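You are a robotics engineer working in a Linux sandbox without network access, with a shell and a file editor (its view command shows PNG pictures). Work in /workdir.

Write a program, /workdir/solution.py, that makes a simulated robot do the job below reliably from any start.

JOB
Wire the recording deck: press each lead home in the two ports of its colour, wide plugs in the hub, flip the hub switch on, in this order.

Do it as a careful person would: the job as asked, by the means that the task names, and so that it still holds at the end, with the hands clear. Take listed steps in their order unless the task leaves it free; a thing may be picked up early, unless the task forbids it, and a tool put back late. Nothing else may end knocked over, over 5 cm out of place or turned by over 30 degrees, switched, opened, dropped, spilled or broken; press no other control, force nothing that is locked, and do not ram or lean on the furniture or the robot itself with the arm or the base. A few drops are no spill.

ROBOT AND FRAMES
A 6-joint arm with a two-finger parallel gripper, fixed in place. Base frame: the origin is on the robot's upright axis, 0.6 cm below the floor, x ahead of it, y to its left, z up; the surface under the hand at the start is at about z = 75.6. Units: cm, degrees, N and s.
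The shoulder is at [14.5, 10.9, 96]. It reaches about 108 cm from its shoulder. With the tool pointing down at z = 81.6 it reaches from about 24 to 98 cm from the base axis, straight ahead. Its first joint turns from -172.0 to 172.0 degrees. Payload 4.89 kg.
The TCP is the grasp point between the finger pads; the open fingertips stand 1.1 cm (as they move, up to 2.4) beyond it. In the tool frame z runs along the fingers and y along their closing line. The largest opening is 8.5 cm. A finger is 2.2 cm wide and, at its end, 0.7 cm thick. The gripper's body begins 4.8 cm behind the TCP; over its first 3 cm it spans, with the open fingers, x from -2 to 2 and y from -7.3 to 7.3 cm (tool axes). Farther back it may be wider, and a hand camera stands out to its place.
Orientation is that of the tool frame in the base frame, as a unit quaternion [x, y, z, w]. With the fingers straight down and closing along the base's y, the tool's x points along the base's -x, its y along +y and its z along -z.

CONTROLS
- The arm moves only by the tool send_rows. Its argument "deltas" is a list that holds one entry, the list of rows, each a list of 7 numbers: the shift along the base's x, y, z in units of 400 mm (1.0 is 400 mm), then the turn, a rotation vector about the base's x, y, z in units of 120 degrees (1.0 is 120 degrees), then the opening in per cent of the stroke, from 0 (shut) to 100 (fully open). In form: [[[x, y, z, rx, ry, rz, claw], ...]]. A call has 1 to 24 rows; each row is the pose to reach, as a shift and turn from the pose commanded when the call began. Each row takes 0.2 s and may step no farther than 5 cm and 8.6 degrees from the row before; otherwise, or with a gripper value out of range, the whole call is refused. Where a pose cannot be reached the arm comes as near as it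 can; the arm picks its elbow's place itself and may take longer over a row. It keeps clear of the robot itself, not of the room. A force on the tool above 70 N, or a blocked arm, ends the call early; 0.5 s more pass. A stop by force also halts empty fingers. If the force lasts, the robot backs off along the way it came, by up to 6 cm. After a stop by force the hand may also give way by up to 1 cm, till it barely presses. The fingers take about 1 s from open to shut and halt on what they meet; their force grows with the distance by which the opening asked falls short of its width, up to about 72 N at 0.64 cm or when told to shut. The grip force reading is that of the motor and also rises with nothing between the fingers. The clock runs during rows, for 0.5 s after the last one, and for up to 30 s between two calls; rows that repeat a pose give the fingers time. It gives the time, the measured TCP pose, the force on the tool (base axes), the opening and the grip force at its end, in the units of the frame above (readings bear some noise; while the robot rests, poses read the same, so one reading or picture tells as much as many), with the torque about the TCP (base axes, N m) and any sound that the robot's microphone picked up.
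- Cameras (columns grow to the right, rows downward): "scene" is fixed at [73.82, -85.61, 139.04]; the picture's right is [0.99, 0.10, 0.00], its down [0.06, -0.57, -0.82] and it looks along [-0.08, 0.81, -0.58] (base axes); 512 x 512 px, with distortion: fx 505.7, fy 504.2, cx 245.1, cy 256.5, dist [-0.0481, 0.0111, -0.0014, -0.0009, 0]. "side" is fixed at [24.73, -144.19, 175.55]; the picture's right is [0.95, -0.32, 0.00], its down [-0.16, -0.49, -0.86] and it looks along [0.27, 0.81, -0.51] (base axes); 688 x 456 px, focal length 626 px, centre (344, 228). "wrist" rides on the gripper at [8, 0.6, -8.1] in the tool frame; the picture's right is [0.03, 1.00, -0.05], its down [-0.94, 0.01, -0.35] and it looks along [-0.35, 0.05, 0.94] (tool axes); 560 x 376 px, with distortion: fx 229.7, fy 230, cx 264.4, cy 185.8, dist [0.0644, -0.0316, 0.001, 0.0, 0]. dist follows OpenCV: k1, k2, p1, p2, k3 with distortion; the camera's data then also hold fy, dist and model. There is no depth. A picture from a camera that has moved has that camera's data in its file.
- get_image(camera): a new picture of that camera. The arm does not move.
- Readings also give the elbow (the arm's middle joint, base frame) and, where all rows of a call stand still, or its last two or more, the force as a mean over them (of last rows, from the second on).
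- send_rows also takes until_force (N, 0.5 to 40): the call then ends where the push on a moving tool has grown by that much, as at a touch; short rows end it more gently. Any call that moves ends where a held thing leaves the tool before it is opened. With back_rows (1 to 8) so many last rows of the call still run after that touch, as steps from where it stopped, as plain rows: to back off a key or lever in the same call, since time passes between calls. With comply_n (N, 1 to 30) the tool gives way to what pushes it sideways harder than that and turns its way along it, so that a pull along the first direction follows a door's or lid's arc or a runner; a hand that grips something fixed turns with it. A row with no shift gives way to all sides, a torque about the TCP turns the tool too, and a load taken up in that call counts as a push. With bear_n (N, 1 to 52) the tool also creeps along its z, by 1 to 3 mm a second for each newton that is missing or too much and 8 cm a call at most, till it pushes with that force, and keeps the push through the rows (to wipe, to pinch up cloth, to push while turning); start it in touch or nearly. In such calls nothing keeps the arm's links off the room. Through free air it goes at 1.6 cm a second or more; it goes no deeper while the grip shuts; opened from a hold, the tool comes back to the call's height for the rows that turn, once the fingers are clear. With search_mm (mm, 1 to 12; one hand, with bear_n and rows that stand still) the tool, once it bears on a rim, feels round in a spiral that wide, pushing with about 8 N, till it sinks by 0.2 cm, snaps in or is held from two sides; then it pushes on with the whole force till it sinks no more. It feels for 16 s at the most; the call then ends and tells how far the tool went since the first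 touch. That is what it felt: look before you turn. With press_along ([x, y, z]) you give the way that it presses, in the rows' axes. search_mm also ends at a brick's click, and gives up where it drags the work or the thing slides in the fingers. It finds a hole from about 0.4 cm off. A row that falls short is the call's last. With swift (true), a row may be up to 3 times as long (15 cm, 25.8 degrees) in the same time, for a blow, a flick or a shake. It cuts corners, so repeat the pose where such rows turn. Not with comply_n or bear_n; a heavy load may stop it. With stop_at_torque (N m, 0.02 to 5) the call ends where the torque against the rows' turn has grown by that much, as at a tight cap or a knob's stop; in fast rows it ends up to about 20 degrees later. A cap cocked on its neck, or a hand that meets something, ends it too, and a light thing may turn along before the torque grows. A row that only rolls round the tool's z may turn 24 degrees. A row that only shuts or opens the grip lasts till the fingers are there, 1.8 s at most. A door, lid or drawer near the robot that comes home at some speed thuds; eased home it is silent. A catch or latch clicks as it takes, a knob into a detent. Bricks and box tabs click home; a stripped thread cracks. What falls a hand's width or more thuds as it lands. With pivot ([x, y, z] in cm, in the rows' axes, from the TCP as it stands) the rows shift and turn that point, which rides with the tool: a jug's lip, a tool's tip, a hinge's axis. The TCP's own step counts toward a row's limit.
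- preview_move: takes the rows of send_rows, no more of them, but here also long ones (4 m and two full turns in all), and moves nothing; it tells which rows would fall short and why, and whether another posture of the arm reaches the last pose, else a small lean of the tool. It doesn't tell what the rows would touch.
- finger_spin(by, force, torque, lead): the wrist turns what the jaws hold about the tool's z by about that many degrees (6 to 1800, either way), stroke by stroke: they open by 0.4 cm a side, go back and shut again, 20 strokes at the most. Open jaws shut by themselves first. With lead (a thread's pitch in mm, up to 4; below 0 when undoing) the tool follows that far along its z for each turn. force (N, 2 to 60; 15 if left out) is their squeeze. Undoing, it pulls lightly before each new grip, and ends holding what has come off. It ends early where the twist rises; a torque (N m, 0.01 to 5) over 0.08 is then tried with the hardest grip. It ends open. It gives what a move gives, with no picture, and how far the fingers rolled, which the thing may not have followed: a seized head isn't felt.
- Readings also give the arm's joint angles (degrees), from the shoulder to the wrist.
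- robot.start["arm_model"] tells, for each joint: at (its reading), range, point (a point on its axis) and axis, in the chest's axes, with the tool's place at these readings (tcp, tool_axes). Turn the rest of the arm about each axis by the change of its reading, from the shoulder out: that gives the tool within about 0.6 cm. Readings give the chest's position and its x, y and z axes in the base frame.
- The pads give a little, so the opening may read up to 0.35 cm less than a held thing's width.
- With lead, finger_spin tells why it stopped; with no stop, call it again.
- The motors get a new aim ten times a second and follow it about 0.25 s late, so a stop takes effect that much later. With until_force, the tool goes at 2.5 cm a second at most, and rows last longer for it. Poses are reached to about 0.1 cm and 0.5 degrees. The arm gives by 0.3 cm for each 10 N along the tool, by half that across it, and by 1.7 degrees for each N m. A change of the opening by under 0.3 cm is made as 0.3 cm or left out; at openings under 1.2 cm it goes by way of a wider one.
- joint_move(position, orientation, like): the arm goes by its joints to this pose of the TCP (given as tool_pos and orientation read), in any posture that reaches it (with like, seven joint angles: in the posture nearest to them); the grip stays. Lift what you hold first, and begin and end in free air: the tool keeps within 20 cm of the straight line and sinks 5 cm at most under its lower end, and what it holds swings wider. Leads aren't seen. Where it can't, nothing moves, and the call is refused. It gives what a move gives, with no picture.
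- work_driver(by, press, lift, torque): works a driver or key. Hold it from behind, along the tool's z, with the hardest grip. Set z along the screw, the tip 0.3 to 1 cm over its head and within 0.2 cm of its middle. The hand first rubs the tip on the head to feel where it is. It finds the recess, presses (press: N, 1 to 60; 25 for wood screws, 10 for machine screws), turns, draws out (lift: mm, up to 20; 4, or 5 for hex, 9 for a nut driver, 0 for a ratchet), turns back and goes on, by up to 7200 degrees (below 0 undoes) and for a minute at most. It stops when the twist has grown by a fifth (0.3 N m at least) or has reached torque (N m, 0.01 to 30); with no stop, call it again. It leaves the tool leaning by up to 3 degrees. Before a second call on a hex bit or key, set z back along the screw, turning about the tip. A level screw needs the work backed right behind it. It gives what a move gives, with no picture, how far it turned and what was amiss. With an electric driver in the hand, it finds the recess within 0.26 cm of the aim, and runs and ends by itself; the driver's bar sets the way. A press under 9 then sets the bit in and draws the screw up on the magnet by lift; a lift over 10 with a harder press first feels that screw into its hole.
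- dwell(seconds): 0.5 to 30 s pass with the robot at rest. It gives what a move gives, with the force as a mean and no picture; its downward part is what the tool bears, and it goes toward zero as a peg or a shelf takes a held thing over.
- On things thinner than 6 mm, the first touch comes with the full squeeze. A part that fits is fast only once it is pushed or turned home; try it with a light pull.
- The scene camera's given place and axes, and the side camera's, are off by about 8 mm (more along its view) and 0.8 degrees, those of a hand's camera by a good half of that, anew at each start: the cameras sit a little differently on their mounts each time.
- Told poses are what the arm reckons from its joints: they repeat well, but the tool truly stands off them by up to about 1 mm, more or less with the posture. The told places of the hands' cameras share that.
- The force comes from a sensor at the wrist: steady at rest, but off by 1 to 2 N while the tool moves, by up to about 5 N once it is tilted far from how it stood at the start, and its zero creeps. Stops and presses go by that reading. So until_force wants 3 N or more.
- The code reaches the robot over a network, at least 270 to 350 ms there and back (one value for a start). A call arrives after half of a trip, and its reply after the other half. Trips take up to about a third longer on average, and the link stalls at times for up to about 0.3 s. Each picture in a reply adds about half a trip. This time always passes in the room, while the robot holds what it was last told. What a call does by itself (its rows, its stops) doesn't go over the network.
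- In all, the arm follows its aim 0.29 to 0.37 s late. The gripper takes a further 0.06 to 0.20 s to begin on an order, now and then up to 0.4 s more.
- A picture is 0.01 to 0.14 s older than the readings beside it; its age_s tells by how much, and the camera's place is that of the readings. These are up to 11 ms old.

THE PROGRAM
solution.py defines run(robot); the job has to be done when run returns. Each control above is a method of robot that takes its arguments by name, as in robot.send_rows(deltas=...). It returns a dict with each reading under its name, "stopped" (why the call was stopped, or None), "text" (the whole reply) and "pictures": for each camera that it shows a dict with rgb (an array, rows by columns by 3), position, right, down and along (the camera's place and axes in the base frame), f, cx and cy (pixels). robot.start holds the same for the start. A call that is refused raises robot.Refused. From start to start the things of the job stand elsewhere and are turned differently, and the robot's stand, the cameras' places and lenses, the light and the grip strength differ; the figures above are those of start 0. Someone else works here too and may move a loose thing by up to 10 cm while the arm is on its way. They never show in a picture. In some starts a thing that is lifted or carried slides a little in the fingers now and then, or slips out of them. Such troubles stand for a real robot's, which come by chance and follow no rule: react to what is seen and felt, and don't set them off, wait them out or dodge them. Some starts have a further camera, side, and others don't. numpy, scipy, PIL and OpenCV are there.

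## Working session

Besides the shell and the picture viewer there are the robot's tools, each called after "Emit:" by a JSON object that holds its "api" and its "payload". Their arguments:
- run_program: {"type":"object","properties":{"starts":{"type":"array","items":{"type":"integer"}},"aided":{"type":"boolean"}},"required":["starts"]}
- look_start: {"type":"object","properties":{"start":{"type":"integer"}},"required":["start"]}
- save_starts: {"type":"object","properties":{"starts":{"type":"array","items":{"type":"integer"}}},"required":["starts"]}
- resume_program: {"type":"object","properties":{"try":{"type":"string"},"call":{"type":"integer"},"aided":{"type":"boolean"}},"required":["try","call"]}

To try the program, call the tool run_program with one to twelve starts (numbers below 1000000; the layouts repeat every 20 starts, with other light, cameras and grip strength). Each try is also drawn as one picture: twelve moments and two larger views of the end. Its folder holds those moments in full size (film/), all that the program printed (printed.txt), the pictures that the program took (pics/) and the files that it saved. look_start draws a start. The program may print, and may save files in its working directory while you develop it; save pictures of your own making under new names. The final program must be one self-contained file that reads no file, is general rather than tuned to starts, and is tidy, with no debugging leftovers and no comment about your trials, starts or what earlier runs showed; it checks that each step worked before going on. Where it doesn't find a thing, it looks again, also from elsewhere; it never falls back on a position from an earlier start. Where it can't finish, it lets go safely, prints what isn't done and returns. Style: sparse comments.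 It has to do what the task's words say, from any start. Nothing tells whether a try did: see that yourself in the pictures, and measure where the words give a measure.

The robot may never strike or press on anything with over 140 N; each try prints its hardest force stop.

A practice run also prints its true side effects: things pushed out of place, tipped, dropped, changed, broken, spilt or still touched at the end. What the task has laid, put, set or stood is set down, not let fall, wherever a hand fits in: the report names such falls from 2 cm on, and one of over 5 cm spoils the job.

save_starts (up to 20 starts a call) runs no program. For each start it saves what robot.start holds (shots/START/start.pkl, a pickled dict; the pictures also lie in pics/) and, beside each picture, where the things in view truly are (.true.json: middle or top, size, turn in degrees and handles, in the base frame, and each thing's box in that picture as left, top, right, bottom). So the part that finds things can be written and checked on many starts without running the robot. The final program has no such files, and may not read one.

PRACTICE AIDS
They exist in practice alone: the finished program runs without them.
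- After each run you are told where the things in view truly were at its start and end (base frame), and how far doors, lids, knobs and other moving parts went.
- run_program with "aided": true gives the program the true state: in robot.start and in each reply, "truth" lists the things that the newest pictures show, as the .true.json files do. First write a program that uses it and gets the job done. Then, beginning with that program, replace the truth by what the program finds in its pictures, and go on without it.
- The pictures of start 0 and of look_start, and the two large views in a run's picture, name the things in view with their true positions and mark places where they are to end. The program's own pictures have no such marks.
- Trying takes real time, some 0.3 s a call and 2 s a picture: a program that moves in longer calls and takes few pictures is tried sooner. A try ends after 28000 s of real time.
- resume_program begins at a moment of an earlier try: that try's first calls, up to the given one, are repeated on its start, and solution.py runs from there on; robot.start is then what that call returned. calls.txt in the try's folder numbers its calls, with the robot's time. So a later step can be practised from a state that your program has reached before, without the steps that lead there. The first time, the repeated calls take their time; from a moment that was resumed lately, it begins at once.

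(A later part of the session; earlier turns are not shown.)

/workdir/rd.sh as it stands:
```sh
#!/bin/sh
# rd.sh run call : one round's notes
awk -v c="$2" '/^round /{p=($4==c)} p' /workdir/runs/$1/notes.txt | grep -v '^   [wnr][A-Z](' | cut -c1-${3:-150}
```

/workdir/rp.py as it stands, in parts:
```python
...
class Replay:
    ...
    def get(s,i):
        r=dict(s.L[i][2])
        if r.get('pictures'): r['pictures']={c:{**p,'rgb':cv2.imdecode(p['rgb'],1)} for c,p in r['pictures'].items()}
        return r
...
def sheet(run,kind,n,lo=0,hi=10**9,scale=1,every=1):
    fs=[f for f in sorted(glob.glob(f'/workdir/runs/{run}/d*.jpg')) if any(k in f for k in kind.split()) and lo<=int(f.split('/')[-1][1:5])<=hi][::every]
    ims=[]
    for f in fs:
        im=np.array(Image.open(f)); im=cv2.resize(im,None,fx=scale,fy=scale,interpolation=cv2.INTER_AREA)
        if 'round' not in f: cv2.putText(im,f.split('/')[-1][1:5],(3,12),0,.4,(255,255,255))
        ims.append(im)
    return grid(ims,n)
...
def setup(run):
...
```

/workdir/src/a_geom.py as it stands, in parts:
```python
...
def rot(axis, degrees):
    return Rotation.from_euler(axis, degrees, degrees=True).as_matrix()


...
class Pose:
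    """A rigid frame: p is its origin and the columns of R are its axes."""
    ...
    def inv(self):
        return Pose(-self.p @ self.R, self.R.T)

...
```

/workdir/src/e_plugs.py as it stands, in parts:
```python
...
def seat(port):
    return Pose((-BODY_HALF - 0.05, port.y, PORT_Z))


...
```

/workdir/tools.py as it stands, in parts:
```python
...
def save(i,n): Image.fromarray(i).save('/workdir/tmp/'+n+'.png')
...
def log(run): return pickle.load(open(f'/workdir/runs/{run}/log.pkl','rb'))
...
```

```bash
cd /workdir && ./rd.sh 013_start2 212; ./rd.sh 013_start2 238;  ./rd.sh 013_start2 257; ./rd.sh 013_start2 277; ./rd.sh 013_start5 125;  ./rd.sh 013_start5 151; ./rd.sh 013_start5 176
```

```text
round 8 call 212 t 561 seated 0
  shift [0. 0. 0.] [ 0.  0. -0.] 17 17
  plan 4.1 B[-32,-23]2 G[6,15]2 O[-21,-13]2 R[-11,3]2 W[-27,-20]2 Y[20,29]2
   narrow [-7.45  6.88  0.45] 10 score 0.83 grasp 0.0 cost 2.6
   wide [-6.73 13.76  0.45] 10 score 0.87 grasp 2.0 cost 4.4
  -> narrow green to 14.5
   close [0.   0.01 0.  ] 0 0.78
   grasp cost 0.01 firm True body True gap 2.34 [-0.45  0.    0.22] skew -0 lean 8 z 0.45 true [-0.05  0.06 -0.01] -0 tilt 90
   landed [-0.04 -0.05  0.04] 
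   shut 1.28 46.8 
   carried [-0.15 -0.12  0.65] 1.28 
   held [0.11 0.   0.  ] pitch -0.4 score 0.54 kept 0.42 true [-0.15  0.02  0.  ] -1 tilt 90
      -0.65 [-0.67  0.    0.04] [-0.92  0.45  1.04] 1.28 
      -0.30 [-0.43  0.03  0.  ] [-5.25  0.54  2.4 ] 1.28 
      0.05 [-0.29  0.02  0.05] [-12.08   0.18   3.51] 1.28 
      0.40 [ 0.08 -0.03  0.04] [-14.63  -0.13   4.  ] 1.28 ['heard: snap']
round 9 call 238 t 616 seated 1
  shift [0. 0. 0.] [ 0.  0. -0.] 17 13
   seat green 14.5 [-0.21  0.03  0.04] 0.58 [0.99 0.99]
  -> again green 14.5
   landed [0.05 0.03 0.03] 
   shut 1.31 46.9 
      -0.07 [-0.16 -0.    0.05] [-3.74 -2.52  0.96] 1.31 
      0.28 [-0.14 -0.    0.07] [-15.82  -3.18   3.32] 1.28 
      0.63 [-0.1  -0.01  0.07] [-25.79  -3.33   4.39] 1.28 
      0.84 [-0.03 -0.01  0.03] [-30.24  -3.67   4.43] 1.28 
round 10 call 257 t 652 seated 1
  shift [0. 0. 0.] [ 0.  0. -0.] 17 17
   seat green 14.5 [-0.2   0.04  0.03] 0.62 [0.98 0.99]
  -> again green 14.5
   landed [ 0.01  0.02 -0.06] 
   shut 1.31 46.7 
      -0.09 [-0.19 -0.02 -0.04] [-2.88 -0.96  1.27] 1.31 
      0.26 [-0.17 -0.03 -0.03] [-12.84  -3.4    3.3 ] 1.28 
      0.61 [-0.14 -0.02 -0.02] [-25.2   -3.73   5.12] 1.28 
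      0.83 [-0.08 -0.   -0.04] [-29.77  -3.95   5.04] 1.28 
      0.91 [-0.07 -0.   -0.04] [-31.28  -4.04   5.64] 1.28 
round 11 call 277 t 690 seated 1
  shift [0. 0. 0.] [ 0.  0. -0.] 17 13
   seat green 14.5 [-0.2   0.03  0.02] 0.65 [0.98 0.99]
  plan 3.9 B[-32,-23]2 G[13,19]1 O[-21,-13]2 R[-11,3]2 W[-27,-20]2 Y[20,29]2
   wide [-5.27 14.52  0.45] -21 score 0.76 grasp 2.9 cost 3.1
  -> wide green to 8.5
   close [ 0.08 -0.1   0.  ] -2 0.5
   grasp cost 2.30 firm True body True gap 3.18 [-0.44  0.06  0.22] skew -12 lean 8 z 0.45 true [-0.17  0.11 -0.02] 1 tilt 90
   landed [-0.02  0.01 -0.01] 
   shut 1.73 46.9 
   carried [-2.84  0.1  -1.  ] 1.73 ['stopped in row 8: the force on the tool changed by as much a']
   FAILED
round 4 call 125 t 322 seated 0
  shift [0. 0. 0.] [ 0. -0.  0.] 17 16
  plan 1.2 B[-32,-25]1 G[8,16]2 O[-19,-11]2 R[-9,0]2 W[-32,-22]2 Y[22,28]2
   narrow [-4.98  8.58  0.45] 12 score 0.83 grasp 0.1 cost 2.7
   wide [-6.73 14.9   0.45] 2 score 0.85 grasp 2.7 cost 5.3
  -> narrow green to 14.5
   close [ 0.    0.03 -0.  ] 0 0.87
   grasp cost 0.06 firm True body True gap 2.34 [-0.45 -0.    0.22] skew -0 lean 8 z 0.45 true [-0.04  0.01  0.04] -0 tilt 90
   landed [ 0.01  0.01 -0.02] 
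   shut 1.28 30.9 
   carried [ 0.98 -0.38  0.71] 1.28 
   held [ 0.02 -0.03 -0.01] pitch 4.4 score 0.50 kept 0.43 true [-0.11  0.03  0.05] -1 tilt 90
      -0.65 [-0.75  0.05 -0.06] [ 0.22 -0.38  0.75] 1.28 
      -0.30 [-0.48  0.05 -0.14] [-3.7  -0.25 -0.48] 1.28 
      0.05 [-0.33  0.   -0.1 ] [-11.41  -1.84   1.68] 1.28 
      0.40 [ 0.06 -0.01 -0.1 ] [-12.99  -1.61   1.88] 1.28 ['heard: snap']
round 5 call 151 t 376 seated 1
  shift [0. 0. 0.] [ 0.  0. -0.] 15 13
   seat green 14.5 [-0.47 -0.04  0.01] 0.51 [0.97 0.93]
  -> again green 14.5
   landed [0.03 0.04 0.04] 
   shut 1.31 30.8 
      -0.34 [-0.44  0.03  0.06] [-2.71 -0.68  1.83] 1.31 
      0.01 [-0.42  0.03  0.08] [-11.33  -1.16   4.1 ] 1.31 
      0.36 [-0.37  0.03  0.09] [-22.94  -2.09   6.5 ] 1.28 
      0.66 [0.13 0.02 0.09] [-16.51  -1.38   5.34] 1.28 
      tap 2.0 [0.82 0.03 0.01] [3.1  0.17 5.4 ] 1.31 
      tap 3.2 [ 2.85  0.05 -0.03] [15.6   0.12  2.8 ] 1.31 
      tap 4.4 [ 4.8   0.   -0.35] [0.8  0.02 0.5 ] 1.31 ['heard: pop']
round 6 call 176 t 424 seated 1
  shift [ 1.4  -4.   -0.49] [ 1.4  -4.   -0.49] 0 0
   seat green 14.5 [-0.02 -0.15  0.03] 0.04 [0.01 0.61]
  plan 2.8 B[-30,-22]2 G[14,21]0 O[-18,-8]2 R[-6,1]2 W[-32,-20]2>-27 Y[22,32]2
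  -> move white [-22.5 -23.5]
   pinch 0.2 [-21.6 -23.1] [-21.28 -23.01   0.  ] 3 93
   landed [-0.01 -0.01 -0.01] 
   shut 0.19 30.7 
   up 0.19 [ 1.2   0.12 -0.2 ] 
```

```bash
cd /workdir && cat src/e_plugs.py; cat tools.py
```

```text
Kind = namedtuple("Kind", "name half_width half_height rounding tip tip_half_width")
WIDE = Kind("wide", 0.85, 0.45, 0.15, 1.0, 0.6)
NARROW = Kind("narrow", 0.65, 0.45, 0.15, 0.8, 0.42)
JACK = Kind("round", 0.6, 0.55, 0.33, 1.5, 0.18)
BARREL = Kind("round", 0.6, 0.55, 0.33, 1.0, 0.25)
LEADS = {"red": (WIDE, NARROW), "orange": (JACK, JACK), "yellow": (WIDE, NARROW),
         "green": (WIDE, NARROW), "blue": (BARREL, BARREL), "white": (WIDE, NARROW)}
HUES = {"red": (-35, 13), "orange": (13, 34), "yellow": (34, 68), "green": (90, 165),
        "blue": (195, 250)}
BODY_HALF = 1.3
SLEEVE_END = -2.1

# A plug's frame lies in the middle of its body, x toward its metal tip.
Plug = namedtuple("Plug", "colour kind pose score")
Port = namedtuple("Port", "colour kind y")
# A lead's lane is the range of y that it takes up in front of the ports.
Lead = namedtuple("Lead", "colour plugs ends cord lane")


def seat(port):
    return Pose((-BODY_HALF - 0.05, port.y, PORT_Z))


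def on_ground(points):
    """The points of the plate, or of the table beside it, that lie under these."""
    x, y, _ = np.moveaxis(points, -1, 0)
    beside = (abs(y) > DECK_SIZE[1] / 2 + 0.2) | (x < -FACE_FROM_MIDDLE - DECK_SIZE[0] / 2)
    return np.stack([x, y, -DECK_THICK * beside], -1)


def flat(pose):
    return Pose(on_ground(pose.p), rot("z", pose.yaw))


def ramp(values, low, high):
    return np.clip((values - low) / (high - low), 0, 1)


def paint(view, points, mask=None):
    """Marks the convex outline of these points in a mask of the view's size."""
    mask = np.zeros(view.rgb.shape[:2], np.uint8) if mask is None else mask
    pixels = np.clip(view.project(points).reshape(-1, 2), -2000, 2000)
    return cv2.fillConvexPoly(mask, cv2.convexHull(np.round(pixels * 4).astype(np.int32)), 1, shift=2)


def background(image, size):
    small = np.clip(image * 50, 0, 255).astype(np.uint8)[::4, ::4]
    return cv2.resize(cv2.medianBlur(small, size), image.shape[1::-1]).astype(np.float32) / 50


def table_colour(view):
    rim = deck_outline(1.2) - (FACE_FROM_MIDDLE, 0, DECK_THICK)
    rim = rim[seen(view, rim)]
    return np.median(sample(view.balanced, view.project(rim)), 0) if len(rim) else np.ones(3)


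def read_colours(view):
    """Adds to the view, for each colour, how surely (member) and strongly (tint) pixels show it."""
    hx, hy = DECK_SIZE[0] / 2 + FACE_FROM_MIDDLE - 1.5, DECK_SIZE[1] / 2 - 0.7
    plate = lattice(np.linspace(-hx, 0, 28), np.linspace(-hy, hy, 64), 0).reshape(-1, 3)
    plate = plate[(plate - view.pose.p) @ view.pose.R[:, 2] > 1]
    on_plate = paint(view, plate) > 0
    rgb = cv2.GaussianBlur(view.rgb, (0, 0), 0.6) + 1
    bare = on_plate & (view.clear > 0)
    view.balanced = rgb = rgb / np.median(rgb[bare][::7], 0)
    hue = (cv2.cvtColor(rgb, cv2.COLOR_RGB2HSV)[..., 0] + 60) % 360 - 60
    high, low = rgb.max(-1), rgb.min(-1)
    vivid = (high - low) / np.sqrt(high + 0.1)

    shade = rgb / high[..., None]
    table = table_colour(view)
    around = background(np.where(on_plate[..., None], table, rgb), 11) + 0.01
    away = np.minimum(*(np.abs(shade - tone / tone.max(-1, keepdims=True)).max(-1) for tone in (table, around)))
    inside = paint(view, np.vstack([plate, plate + (5, 0, 0)])) > 0
    unlike_table = np.where(inside, 1, ramp(away, 0.1, 0.2)).astype(np.float32)

    view.member, view.tint = {}, {}
    for colour, (first, last) in HUES.items():
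        level = 0.25 if colour == "green" else 0.4
        in_band = ramp(hue, first - 3, first + 3) * ramp(hue, last + 3, last - 3)
        view.member[colour] = in_band * ramp(vivid, 0.7 * level, 1.3 * level) * unlike_table
        view.tint[colour] = in_band * (high - low)
    window = np.ones((int(3.6 * view.focal[0] / max(view.pose.p[2] - 3, 8)),) * 2, np.uint8)
    ground = np.maximum(background(np.where(bare, low, 1), 31), cv2.morphologyEx(low, cv2.MORPH_OPEN, window))
    pale = ramp(low / high, 0.64, 0.76)
    view.member["white"] = ramp(low / np.maximum(ground, 0.7), 1.35, 1.85) * pale * unlike_table
    view.tint["white"] = low
    view.lead = np.clip(sum(view.member.values()), 0, 1)
    strength = np.where(view.member["white"] > 0.1, low - ground, high - low)
    view.thin = view.lead * ramp(strength / (cv2.dilate(strength, np.ones((5, 5))) + 1e-3), 0.35, 0.6)
    view.free = view.clear
    return view


def label_colour(views, place):
    """The colour of the label at this place, from the view that faces it best."""
    spots = place + lattice(0, (-0.9, 0, 0.9), (-0.9, 0.9)).reshape(-1, 3)
    views = [v for v in views if seen(v, spots, 4).all()]
    views.sort(key=lambda v: np.linalg.norm(v.pose.p - place))
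    rgb = np.median([sample(v.balanced, v.project(spots)) for v in views[:3]], (0, 1))
    hue, saturation, _ = cv2.cvtColor(np.float32([[rgb]]), cv2.COLOR_RGB2HSV)[0, 0]
    if saturation < 0.37:
        return "white"
    hue = (hue + 60) % 360 - 60
    return min(HUES, key=lambda colour: max(HUES[colour][0] - hue, hue - HUES[colour][1]))


def box(x0, x1, half_y, half_z):
    return lattice((x0, x1), (-half_y, half_y), (-half_z, half_z)).reshape(-1, 3)


def plug_parts(kind, grow=0.0):
    """Corners of the body, the sleeve with the start of the cord, and the metal tip."""
    return (box(-BODY_HALF - grow, BODY_HALF + grow, kind.half_width + grow, kind.half_height + grow),
            box(SLEEVE_END - 0.5, -BODY_HALF, 0.33 + grow, 0.3 + grow),
            box(BODY_HALF, BODY_HALF + kind.tip + grow, kind.tip_half_width + grow, 0.22 + grow))


def within(pixels, corners):
    hull = cv2.convexHull(corners.astype(np.float32))[:, 0]
    edge, arm = np.roll(hull, -1, 0) - hull, pixels[:, None] - hull
    side = edge[:, 0] * arm[..., 1] - edge[:, 1] * arm[..., 0]
    return (side >= 0).all(1) | (side <= 0).all(1)


def silhouette(plug, view):
    """Points on the plug's outline in this view and their outward normals, in its own frame."""
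    kind, pose = plug.kind, plug.pose
    eye = pose.inv()(view.pose.p)
    core = plug_parts(kind, -kind.rounding)[0]
    ring = core[cv2.convexHull(view.project(pose(core)).astype(np.float32), returnPoints=False)[:, 0]]
    edges = np.roll(ring, -1, 0) - ring
    normals = np.cross(edges, ring - eye)
    spans = np.linalg.norm(normals, axis=1)
    normals *= (np.sign((normals * ring).sum(1)) / spans)[:, None]
    counts = np.round(spans / np.linalg.norm(eye) / 0.15).astype(int)
    index = np.repeat(np.arange(len(ring)), counts)
    share = np.concatenate([(np.arange(n) + 0.5) / max(n, 1) for n in counts])[:, None]
    normals = normals[index]
    points = ring[index] + share * edges[index] + kind.rounding * normals

    body, sleeve = (view.project(pose(part)) for part in plug_parts(kind, 0.05)[:2])
    beyond = view.project(pose(points + 0.1 * normals))
    keep = ~within(beyond, sleeve)
    flank = np.cross((1, 0, 0), eye) / np.hypot(*eye[1:])
    flanks = np.repeat([flank, -flank], 4, 0)
    xs = np.tile(np.linspace(-1.55, -2.0, 4), 2)[:, None]
    cone = xs * (1, 0, 0) + (0.36 + 0.11 * (xs + BODY_HALF)) * flanks
    shown = ~within(view.project(pose(cone + 0.1 * flanks)), body)
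    return np.vstack([points[keep], cone[shown]]), np.vstack([normals[keep], flanks[shown]])


def find_edges(plug, view, reach):
    """Outline points with the pixels where the plug's colour ends, the normals and what is visible."""
    points, normals = silhouette(plug, view)
    pixels = view.project(plug.pose(points))
    outward = (view.project(plug.pose(points + 0.05 * normals)) - pixels) / 0.05
    scale = np.linalg.norm(outward, axis=1, keepdims=True)
    outward /= scale
    span = max(reach * scale.mean(), 2.0)
    steps = np.arange(-span - 3, span + 3.01, 0.25)
    line = pixels[:, None] + steps[:, None] * outward[:, None]
    tint = sample(view.tint[plug.colour], line)
    fall = -ndimage.gaussian_filter1d(tint, 2, axis=1, order=1, mode="nearest") * 4
    inner, outer = np.roll(tint, 7, 1), np.roll(tint, -10, 1)
    if plug.colour == "white":
        ends = outer < inner * np.where(np.roll(sample(view.member["white"], line), -10, 1) < 0.5, 0.85, 0.7)
    else:
        member = sample(view.member[plug.colour], line)
        ends = (np.roll(member, 6, 1) > 0.5) & (outer < 0.5 * inner)
        fall *= 1 - 0.8 * np.roll(member, -12, 1)
    merit = fall * ends * (np.abs(steps) <= span) * np.exp(-0.5 * (steps / span) ** 2)
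    merit *= (fall >= np.roll(fall, 1, 1)) & (fall > np.roll(fall, -1, 1))
    best, rows = merit.argmax(1), np.arange(len(points))
    visible = sample(view.free, pixels) > 0.9
    found = visible & (merit[rows, best] > 0.025)
    return points[found], line[rows, best][found], outward[found], visible.sum()


def fit_plug(plug, views, prior, spread, reaches=(0.3, 0.2, 0.12)):
    """Fits the plug to its outlines near a prior pose (spread: cm and degrees in its own axes).

    The score of the result is the share of the visible outline that was met."""
    spread = np.r_[spread[:3], np.radians(spread[3:])]
    start = prior.inv() * plug.pose
    x = np.r_[start.p, cv2.Rodrigues(start.R)[0].ravel()]
    for reach in reaches:
        edges = [find_edges(plug, view, reach) for view in views]

        def misses(x):
            pose = prior * Pose(x[:3], rotvec(x[3:]))
            return np.concatenate([((view.project(pose(points)) - pixels) * outward).sum(1)
                                   for view, (points, pixels, outward, _) in zip(views, edges)])

        first = misses(x)
        slopes = np.array([misses(x + 1e-3 * e) - first for e in np.eye(6)]).T / 1e-3
        change = np.zeros(6)
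        for scale in (reach * 8, reach * 5, 0.5):
            weights = 1 / (1 + ((first + slopes @ change) / scale) ** 2) / 0.8 ** 2
            change = -np.linalg.solve(slopes.T * weights @ slopes + np.diag(spread ** -2.0),
                                      slopes.T * weights @ first + x / spread ** 2)
        x = x + change
        met = np.exp(-0.5 * ((first + slopes @ change) / 0.8) ** 2).sum()
        plug = plug._replace(pose=prior * Pose(x[:3], rotvec(x[3:])),
                             score=met / (sum(e[3] for e in edges) + 5))
    return plug


def coverage(plug, views, points):
    """How well these points of the plug show its colour; other leads in front count by half."""
    total = weight = 0
    for view in views:
        pixels = view.project(plug.pose(points))
        own, free = sample(view.member[plug.colour], pixels), sample(view.free, pixels)
        hidden = sample(view.lead, pixels) - own
        total += (free * (own + 0.1 * hidden)).sum()
        weight += (free * (1 - 0.7 * hidden)).sum()
    return (total + 0.5) / (weight + 1)


def body_points(kind):
    return lattice(np.linspace(-1.1, 1.1, 7), np.linspace(-1, 1, 5) * (kind.half_width - 0.15),
                   kind.half_height - 0.2).reshape(-1, 3)


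def refine_lying(plug, views):
    """Refines a plug that lies on the deck and scores how well it explains the views."""
    views = [v for v in views if seen(v, plug.pose(body_points(plug.kind))).mean() > 0.5]
    if not views:
        return plug._replace(score=0.0)
    plug = fit_plug(plug, views, flat(plug.pose).shifted(z=plug.kind.half_height), (0.5, 0.5, 0.1, 4, 4, 15))
    body = coverage(plug, views, body_points(plug.kind))
    sleeve = coverage(plug, views, lattice(np.linspace(-1.5, -2.5, 6), 0, 0))
    ahead = coverage(plug, views, lattice(BODY_HALF + plug.kind.tip + np.linspace(0.3, 0.9, 4), 0, 0))
    level = flat(plug.pose).shifted(z=plug.kind.half_height)
    if plug.pose.p[2] < level.p[2] + 0.2:
        plug = plug._replace(pose=level)
    around = coverage(plug, views, lattice((-2, -1, 0, 1), (-1.3, 1.3), 0).reshape(-1, 3))
    score = (0.3 + 0.7 * plug.score) * body * (0.4 + 0.6 * sleeve) * (1 - 0.15 * ahead) * (1 - 0.7 * around ** 3)
    return plug._replace(score=score)


CELL = 0.1
MAP_X, MAP_Y = np.arange(-34, 0.01, CELL), np.arange(-46, 36.01, CELL)


def on_map(image, points):
    return sample(image, (points[..., 1::-1] - (MAP_Y[0], MAP_X[0])) / CELL)


def top_maps(views):
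    """For each colour, the deck seen from above; the steepest views count most."""
    cells = on_ground(lattice(MAP_X, MAP_Y, 0)) + (0, 0, 0.6)
    sums = {colour: [0, 1e-4] for colour in LEADS}
    for view in views:
        pixels, sight = view.project(cells), cells - view.pose.p
        weight = sample(view.free, pixels) * (sight[..., 2] ** 2 / (sight ** 2).sum(-1)) ** 3
        lead = sample(view.lead, pixels)
        for colour, pair in sums.items():
            own = sample(view.member[colour], pixels)
            pair[0] += weight * (own + 0.04 * (lead - own))
            pair[1] += weight * (1 - 0.85 * (lead - own))
    return {colour: (total / weight).astype(np.float32) for colour, (total, weight) in sums.items()}


def plug_guesses(top, colour, kind):
    """The poses at which a template of body and sleeve matches a top map best."""
    i, j = np.nonzero(cv2.blur(top, (9, 9))[::2, ::2] > 0.6)
    spots = on_ground(lattice(MAP_X, MAP_Y, 0)[2 * i, 2 * j]) + (0, 0, kind.half_height)
    spots = spots[on_map(cv2.blur(top, (61, 61)), spots) < 0.6]
    w = kind.half_width
    zones = [(1.0, lattice(np.linspace(-1.15, 1.15, 6), (0.15 - w, 0, w - 0.15), 0)),
             (0.4, lattice((-1.6, -1.9, -2.2, -2.5), 0, 0)),
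             (-0.3, lattice((-1, -0.35, 0.35, 1), (-w - 0.3, w + 0.3), 0)),
             (-0.2, lattice((-1.75, -2.1), (-0.7, 0.7), 0)),
             (-0.2, lattice((1.7, BODY_HALF + kind.tip + 0.4), (0.1 - w, 0, w - 0.1), 0))]
    yaws = np.arange(-180, 180, 10)
    turns = rot("z", yaws[:, None])
    scores = np.zeros((len(spots), len(yaws)))
    for weight, zone in zones if len(spots) else ():
        turned = np.einsum("aij,kj->aki", turns, zone.reshape(-1, 3))
        scores += weight * on_map(top, spots[:, None, None] + turned).mean(-1)
    guesses = []
    while len(guesses) < 6 and scores.max(initial=0) > 0.6:
        k, a = np.unravel_index(scores.argmax(), scores.shape)
        if len(guesses) > 1 and scores[k, a] < 0.75 * guesses[1].score:
            break
        guesses.append(Plug(colour, kind, Pose(spots[k], turns[a]), scores[k, a]))
        scores[np.ix_(np.linalg.norm(spots - spots[k], axis=1) < 0.85, abs(wrap(yaws - yaws[a])) < 45)] = 0
    return guesses


def overlap(one, two):
    inside = np.abs(two.pose.inv()(one.pose(body_points(one.kind))))
    return np.mean((inside[:, 0] < BODY_HALF) & (inside[:, 1] < two.kind.half_width))


def find_plugs(views, tops, ports):
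    """The loose plugs that belong into these ports, as far as the views show them."""
    plugs = []
    for colour in LEADS:
        kinds = [port.kind for port in ports if port.colour == colour]
        found = {}
        for kind in set(kinds):
            fits = [refine_lying(guess, views) for guess in plug_guesses(tops[colour], colour, kind)]
            found[kind] = [plug for plug in fits if plug.score > 0.35] + [None]

        def worth(choice):
            clash = len(choice) == 2 and max(overlap(*choice), overlap(*choice[::-1]))
            return sum(plug.score - 0.25 for plug in choice) - 1.5 * clash

        choices = [[plug for plug in pick if plug] for pick in product(*(found[k] for k in kinds))]
        plugs += max(choices, key=worth)
    return plugs


def distance_to(places, points):
    return cKDTree(places[:, :2]).query(points[..., :2])[0]


def find_lead(colour, top, plugs):
    """A lead as its top map shows it, or None; thick places stand in for plugs that weren't found."""
    cells = lattice(MAP_X, MAP_Y, 0.3)
    cord = (top > 0.4) & (cv2.blur(top, (45, 45)) < 0.6)
    pieces = ndimage.label(cv2.dilate(np.uint8(cord), np.ones((15, 15))))[0]
    sizes = np.bincount(pieces[cord & (cells[..., 0] > -26)], minlength=1)
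    if sizes.max() < 200:
        return None
    cord &= np.isin(pieces, np.flatnonzero(sizes > 0.25 * sizes.max()))
    plugs = [plug for plug in plugs if plug.colour == colour]
    thickness = cv2.blur(np.float32(cord), (13, 13))
    ends = [plug.pose.p for plug in plugs] or cells[thickness > 0.9 * thickness.max()]
    ys = np.r_[cells[cord & (cells[..., 0] > -16)][:, 1], np.array(ends)[:, 1]]
    return Lead(colour, plugs, np.array(ends), cells[cord][::3], np.percentile(ys, (1, 99)))
import pickle, numpy as np, cv2, json
from PIL import Image
def start(i): return pickle.load(open(f'/workdir/shots/{i}/start.pkl','rb'))
def grid(ims,n):
    h=max(i.shape[0] for i in ims); w=max(i.shape[1] for i in ims)
    r=(len(ims)+n-1)//n
    o=np.zeros((r*h,n*w,3),np.uint8)
    for k,i in enumerate(ims):
        if i.ndim==2: i=np.dstack([i]*3)
        o[k//n*h:k//n*h+i.shape[0],k%n*w:k%n*w+i.shape[1]]=i
    return o
def up(i,s): return cv2.resize(i,None,fx=s,fy=s,interpolation=cv2.INTER_CUBIC)
def save(i,n): Image.fromarray(i).save('/workdir/tmp/'+n+'.png')
def K(p): return np.array([[p['f'],0,p['cx']],[0,p.get('fy',p['f']),p['cy']],[0,0,1.]])
def Rc(p): return np.array([p['right'],p['down'],p['along']],float)
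def ray(p,uv):
    n=cv2.undistortPoints(np.array(uv,float).reshape(-1,1,2),K(p),np.array(p.get('dist',np.zeros(5)),float)).reshape(-1,2)
    return np.c_[n,np.ones(len(n))]@Rc(p)
def onz(p,uv,z):
    d=ray(p,uv); o=np.array(p['position']); return o+d*((z-o[2])/d[:,2:3])
def log(run): return pickle.load(open(f'/workdir/runs/{run}/log.pkl','rb'))
def pics(L,c='wrist'): return [r['pictures'][c] for n,k,r in L[1:] if c in r.get('pictures',{})]
def u8(x): return np.clip(np.nan_to_num(x),0,255).astype(np.uint8)
```

```bash
cd /workdir && cat > t11.py <<'EOF'
from rp import *
for run in sys.argv[1:]:
    R,arm,deck,view,rounds=setup(run)
    print(run)
    last={}
    for r in rounds:
        view(r)
        T=[]
        for i in range(r-7,r+1):
            T+=R.L[i][2].get('truth',[]) if R.L[i][0]=='get_image' else []
        for t in T:
            if 'plug' in t['name']:
                P=deck.frame.inv()*Pose(t['centre'],rot('z',t['yaw']+90))*Pose((2.1-t['size'][2]/2,0,0))
                if P.p[2]>1.9 and P.p[0]>-2.5:
                    port=min(deck.ports,key=lambda p:abs(p.y-P.p[1]))
                    d=P.p-seat(port).p
                    if port not in last or abs(last[port]-d).max()>0.1:
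                        print('  ',r,t['name'],round(port.y,1),d,round(P.yaw),t['tilt']); last[port]=d
EOF
python t11.py 013_start{0,2,3,5,10} 007_start{2,3,10}
```

```text
013_start0
   130 narrow green plug 14.5 [-0.14  0.11 -0.02] 2 91
   156 wide green plug 8.5 [-0.05  0.17  0.08] 1 89
   180 wide green plug 8.5 [5.19 0.31 0.08] -8 90
   199 wide green plug 8.5 [ 5.19  0.3  -0.02] -6 92
   218 wide green plug 8.5 [5.1  0.28 0.18] -6 88
   253 wide green plug 8.5 [5.1  0.28 0.08] -5 88
   272 wide green plug 8.5 [4.9  0.22 0.18] -3 87
   291 wide green plug 8.5 [4.97 0.35 0.08] -5 90
   326 wide green plug 8.5 [4.95 0.45 0.08] -8 89
   402 wide green plug 8.5 [4.92 0.55 0.08] -11 91
   421 wide green plug 8.5 [4.95 0.45 0.08] -8 91
   459 wide green plug 8.5 [ 4.92  0.55 -0.02] -10 91
013_start2
   238 narrow green plug 14.5 [0.03 0.09 0.04] 0 89
   296 narrow green plug 14.5 [-0.07  0.08 -0.16] -1 93
   325 wide green plug 8.5 [-0.02  0.03  0.04] 0 90
   325 narrow green plug 14.5 [-0.19 -0.54  0.84] 14 67
   351 narrow yellow plug 21.0 [0.01 0.07 0.03] -1 90
   378 wide yellow plug 5.1 [0.06 0.02 0.04] 0 89
   378 narrow green plug 14.5 [-0.29 -0.56  0.64] 14 72
   448 wide yellow plug 5.1 [0.05 0.12 0.04] -1 90
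   448 narrow white plug -14.5 [0.01 0.09 0.05] 0 89
   476 narrow green plug 14.5 [-0.39 -0.57  0.44] 17 78
   476 wide white plug -8.5 [-0.03  0.06  0.05] 0 89
   505 round orange plug -5.1 [0.05 0.04 0.05] 0 89
   525 narrow yellow plug 21.0 [-0.04 -0.06 -0.07] 2 90
   553 round orange plug -20.5 [-0.01 -0.04  0.05] 0 89
013_start3
   150 narrow green plug 14.5 [-0.1  -0.01 -0.01] 0 89
   208 narrow green plug 14.5 [-0.39 -0.58 -0.31] 17 97
   227 narrow green plug 14.5 [-0.46 -0.51 -0.41] 16 101
   247 narrow green plug 14.5 [-0.11 -1.43 -0.21] 45 93
   276 wide green plug 8.5 [-0.03 -0.03 -0.1 ] -1 91
   340 narrow green plug 14.5 [-0.27 -0.12  0.09] 1 87
   366 narrow yellow plug 21.0 [-0.03 -0.04 -0.02] 0 89
   392 wide yellow plug 5.1 [-0.13 -0.06 -0.  ] 0 89
   418 wide red plug 1.7 [-0.22  0.03  0.  ] -1 89
   418 narrow green plug 14.5 [-0.27 -0.26 -0.01] 5 89
   444 narrow red plug 27.5 [-0.07 -0.08 -0.02] 1 90
   444 wide yellow plug 5.1 [-0.2   0.01 -0.1 ] -1 90
   491 wide red plug 1.7 [ 3.35  0.36 -0.1 ] -10 90
   491 wide yellow plug 5.1 [ 3.7   0.35 -0.1 ] -9 91
   491 narrow yellow plug 21.0 [ 5.54  0.19 -0.02] -5 90
   491 wide green plug 8.5 [ 4.18  0.36 -0.1 ] -9 91
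   491 narrow green plug 14.5 [ 4.64 -0.05 -0.01] 1 90
013_start5
   151 narrow green plug 14.5 [-0.09 -0.02 -0.01] 0 93
   294 wide green plug 8.5 [ 5.04 -0.23  0.09] 4 89
   314 wide green plug 8.5 [5.04 0.09 0.09] -6 90
   349 wide green plug 8.5 [ 5.03  0.19 -0.01] -7 91
   462 wide green plug 8.5 [ 4.94 -0.12  0.19] 1 87
   482 wide green plug 8.5 [ 4.94 -0.23  0.09] 4 88
013_start10
   184 narrow green plug 14.5 [-0.11 -0.04 -0.07] 0 90
   229 wide green plug 8.5 [-0.01 -0.01  0.03] 0 90
   255 wide yellow plug 5.1 [-0.11 -0.02  0.04] 0 89
   255 wide green plug 8.5 [-0.01 -0.01 -0.07] -1 90
   281 wide yellow plug 5.1 [-0.11 -0.02 -0.06] -2 90
   281 narrow yellow plug 21.0 [-0.05  0.    0.03] 0 90
   307 wide red plug 1.7 [-0.01 -0.06  0.04] 0 89
   307 wide yellow plug 5.1 [-0.1   0.09 -0.06] -3 90
   333 wide red plug 1.7 [-0.01 -0.05 -0.06] -1 90
   333 narrow red plug 27.5 [-0.09 -0.03 -0.08] 0 90
   357 narrow yellow plug 21.0 [-0.12 -0.03 -0.08] 0 90
   427 wide red plug 1.7 [-0.14 -0.04 -0.06] -1 90
   427 round orange plug -5.1 [-0.19 -0.08  0.04] 0 89
   455 round orange plug -20.5 [-0.05 -0.04  0.06] 0 89
   503 narrow white plug -14.5 [-0.07  0.01  0.05] 0 89
   526 wide red plug 1.7 [-0.11  0.07 -0.06] -2 90
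   556 wide white plug -8.5 [-0.12 -0.08  0.05] 2 90
   556 round orange plug -5.1 [-0.13  0.02  0.04] -1 89
007_start2
   65 round orange plug -5.1 [-0.15  0.01  0.05] 0 89
   94 round orange plug -20.5 [-0.08  0.06  0.05] 0 89
   142 narrow white plug -14.5 [-0.09  0.07 -0.05] 0 90
   166 narrow white plug -8.5 [-0.75 -2.68 -0.05] -1 91
   166 round orange plug -1.7 [-0.93 -0.06  0.05] -2 88
   166 round orange plug -14.5 [-0.55 -2.66  0.05] -2 89
   217 narrow white plug -8.5 [-0.81 -2.99 -0.05] 7 91
   217 round orange plug -1.7 [-1.01 -0.18 -0.05] 0 90
   217 round orange plug -14.5 [-0.73 -2.81 -0.05] 1 90
   250 narrow white plug -8.5 [-0.82 -2.89 -0.15] 5 94
   250 round orange plug -1.7 [-1.01 -0.19  0.05] 2 89
   281 narrow white plug -8.5 [-0.81 -2.99 -0.05] 7 92
   281 round orange plug -1.7 [-1.01 -0.19 -0.05] 1 91
   431 narrow white plug -14.5 [-0.79  2.9  -0.05] 10 91
   431 round orange plug -14.5 [-0.73 -2.8  -0.05] 0 90
   431 narrow white plug -14.5 [-0.79  2.9  -0.05] 10 91
   431 round orange plug -14.5 [-0.73 -2.8  -0.05] 0 90
   431 narrow white plug -14.5 [-0.79  2.9  -0.05] 10 91
   431 round orange plug -14.5 [-0.73 -2.8  -0.05] 0 90
   431 narrow white plug -14.5 [-0.79  2.9  -0.05] 10 91
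   431 round orange plug -14.5 [-0.73 -2.8  -0.05] 0 90
   500 narrow white plug -14.5 [-0.79  2.9  -0.05] 10 91
   500 round orange plug -14.5 [-0.73 -2.8  -0.05] 0 90
   500 narrow white plug -14.5 [-0.79  2.9  -0.05] 10 91
   500 round orange plug -14.5 [-0.73 -2.8  -0.05] 0 90
   500 narrow white plug -14.5 [-0.79  2.9  -0.05] 10 91
   500 round orange plug -14.5 [-0.73 -2.8  -0.05] 0 90
   500 narrow white plug -14.5 [-0.79  2.9  -0.05] 10 91
   500 round orange plug -14.5 [-0.73 -2.8  -0.05] 0 90
   520 narrow white plug -14.5 [-0.79  2.9  -0.05] 10 91
   520 round orange plug -14.5 [-0.73 -2.8  -0.05] 0 90
   520 narrow white plug -14.5 [-0.79  2.9  -0.05] 10 91
   520 round orange plug -14.5 [-0.73 -2.8  -0.05] 0 90
   520 narrow white plug -14.5 [-0.79  2.9  -0.05] 10 91
   520 round orange plug -14.5 [-0.73 -2.8  -0.05] 0 90
   520 narrow white plug -14.5 [-0.79  2.9  -0.05] 10 91
   520 round orange plug -14.5 [-0.73 -2.8  -0.05] 0 90
   541 narrow white plug -14.5 [-0.79  2.9  -0.05] 10 91
   541 round orange plug -14.5 [-0.73 -2.8  -0.05] 0 90
   541 narrow white plug -14.5 [-0.79  2.9  -0.05] 10 91
   541 round orange plug -14.5 [-0.73 -2.8  -0.05] 0 90
   541 narrow white plug -14.5 [-0.79  2.9  -0.05] 10 91
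   541 round orange plug -14.5 [-0.73 -2.8  -0.05] 0 90
   541 narrow white plug -14.5 [-0.79  2.9  -0.05] 10 91
   541 round orange plug -14.5 [-0.73 -2.8  -0.05] 0 90
   596 narrow white plug -8.5 [-0.85 -2.7   0.15] -1 84
   596 round orange plug -14.5 [-0.75 -2.69 -0.05] -1 90
007_start3
   63 wide green plug 8.5 [-0.18 -0.03 -0.01] 0 88
   111 wide green plug 8.5 [-0.18 -0.02 -0.11] -2 90
   111 narrow green plug 14.5 [-0.04 -0.09 -0.01] 1 89
   140 round orange plug -20.5 [-0.03 -0.03  0.01] 1 90
   168 wide green plug 8.5 [-0.18  0.12 -0.11] -3 91
   195 narrow yellow plug 21.0 [-0.07 -0.01 -0.02] 0 90
   195 round orange plug -20.5 [-0.03 -0.03 -0.09] 0 90
   272 wide yellow plug 5.1 [-0.06 -0.03 -0.11] 0 92
   303 narrow red plug 27.5 [ 0.53  0.01 -0.02] 0 90
   303 wide yellow plug 5.1 [ 0.3   0.04 -0.11] -1 91
   303 narrow yellow plug 21.0 [ 0.49 -0.01 -0.02] 0 90
   303 wide green plug 8.5 [ 0.25  0.12 -0.11] -5 91
   303 narrow green plug 14.5 [ 0.38 -0.09 -0.01] 2 90
   333 round orange plug -5.1 [ 0.2  -0.01 -0.  ] 0 90
007_start10
   63 wide green plug 8.5 [-0.12 -0.09  0.04] 1 88
   90 wide green plug 8.5 [-0.11  0.01 -0.06] 0 90
   90 narrow green plug 14.5 [-0.11 -0.04  0.04] 0 88
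   120 round orange plug -20.5 [-0.05 -0.01  0.06] 0 89
   149 round orange plug -5.1 [-0.15 -0.    0.05] -1 89
   149 round orange plug -20.5 [-0.05 -0.01 -0.04] -1 90
   198 wide green plug 8.5 [-0.1   0.12 -0.06] -3 91
   257 narrow white plug -14.5 [-0.1  -0.03 -0.04] -180 92
   286 wide red plug 1.7 [-0.22 -0.14  0.05] 3 87
   286 round orange plug -5.1 [-0.14  0.1  -0.05] -2 90
   286 round orange plug -20.5 [-0.04  0.1  -0.04] -2 90
   307 narrow green plug 14.5 [-0.1   0.06 -0.06] -1 91
   307 round orange plug -20.5 [-0.05 -0.01 -0.04] -1 90
   336 wide red plug 1.7 [-0.23 -0.24 -0.05] 6 90
   336 narrow green plug 14.5 [-0.01 -0.05 -0.06] 0 91
   336 round orange plug -20.5 [-0.04  0.1  -0.04] -2 90
   356 wide red plug 1.7 [-0.22 -0.14 -0.15] 4 93
   441 wide red plug 1.7 [-0.23 -0.24 -0.05] 6 92
   441 wide white plug -8.5 [ 0.2  -0.02  0.05] -180 88
   441 round orange plug -20.5 [-0.05 -0.01 -0.04] -1 90
   460 wide red plug 1.7 [-0.22 -0.14 -0.05] 3 90
   460 round orange plug -20.5 [-0.04  0.1  -0.04] -2 90
   498 wide white plug -8.5 [ 0.2  -0.02 -0.05] -179 90
```

```bash
cd /workdir && python -c "
from rp import *
save(sheet('013_start2','round',3,0,400,0.62),'a')
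save(sheet('013_start10','round',3,60,600,0.62,1),'b')
"; grep -n "pop\|thud" runs/013_*/notes.txt | cut -c1-200; python - <<'EOF'
import sys; sys.path.insert(0,'/workdir')
from tools import *
import glob
for d in sorted(glob.glob('/workdir/runs/013_*')):
    L=log(d.split('/')[-1]); print(d[-8:],[(i,r.get('heard')) for i,(n,k,r) in enumerate(L) if r.get('heard')])
EOF
```

```text
runs/013_start0/notes.txt:73:      tap 3.2 [ 2.68  0.02 -0.05] [0.36 0.19 3.4 ] 1.28 ['heard: pop']
runs/013_start1/notes.txt:194:      tap 3.2 [ 2.59  0.03 -0.13] [-0.48  0.29  4.5 ] 1.27 ['heard: pop']
runs/013_start3/notes.txt:110:   carried [0.71 0.85 0.89] 0.2 ['heard: pop']
runs/013_start3/notes.txt:261:      tap 3.2 [ 2.71  0.05 -0.02] [ 1.34 -0.03  6.4 ] 1.29 ['heard: pop']
runs/013_start5/notes.txt:68:      tap 4.4 [ 4.8   0.   -0.35] [0.8  0.02 0.5 ] 1.31 ['heard: pop']
runs/013_start6/notes.txt:128:      tap 4.4 [ 4.59  0.02 -0.34] [0.84 1.27 0.1 ] 1.33 ['heard: pop']
runs/013_start8/notes.txt:84:      tap 4.4 [ 4.98  0.1  -0.36] [ 0.89 -0.45  0.4 ] 1.33 ['heard: pop']
3_start0 [(119, 'snap'), (145, 'snap'), (167, 'pop')]
3_start1 [(162, 'snap'), (189, 'snap'), (321, 'snap'), (406, 'pop'), (408, 'snap')]
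_start10 [(173, 'snap'), (218, 'snap'), (244, 'snap'), (270, 'snap'), (296, 'snap'), (322, 'snap'), (387, 'pop'), (388, 'snap'), (416, 'snap'), (444, 'snap'), (492, 'snap'), (541, 'snap')]
3_start2 [(227, 'snap'), (312, 'snap'), (340, 'snap'), (367, 'snap'), (437, 'snap'), (465, 'snap'), (494, 'snap'), (542, 'snap')]
3_start3 [(139, 'snap'), (236, 'pop'), (265, 'snap'), (355, 'snap'), (381, 'snap'), (407, 'snap'), (433, 'snap'), (478, 'pop')]
3_start5 [(140, 'snap'), (165, 'pop'), (518, 'thud, thud, thud')]
3_start6 [(229, 'snap'), (255, 'snap'), (300, 'pop')]
3_start8 [(184, 'snap'), (209, 'pop')]
```

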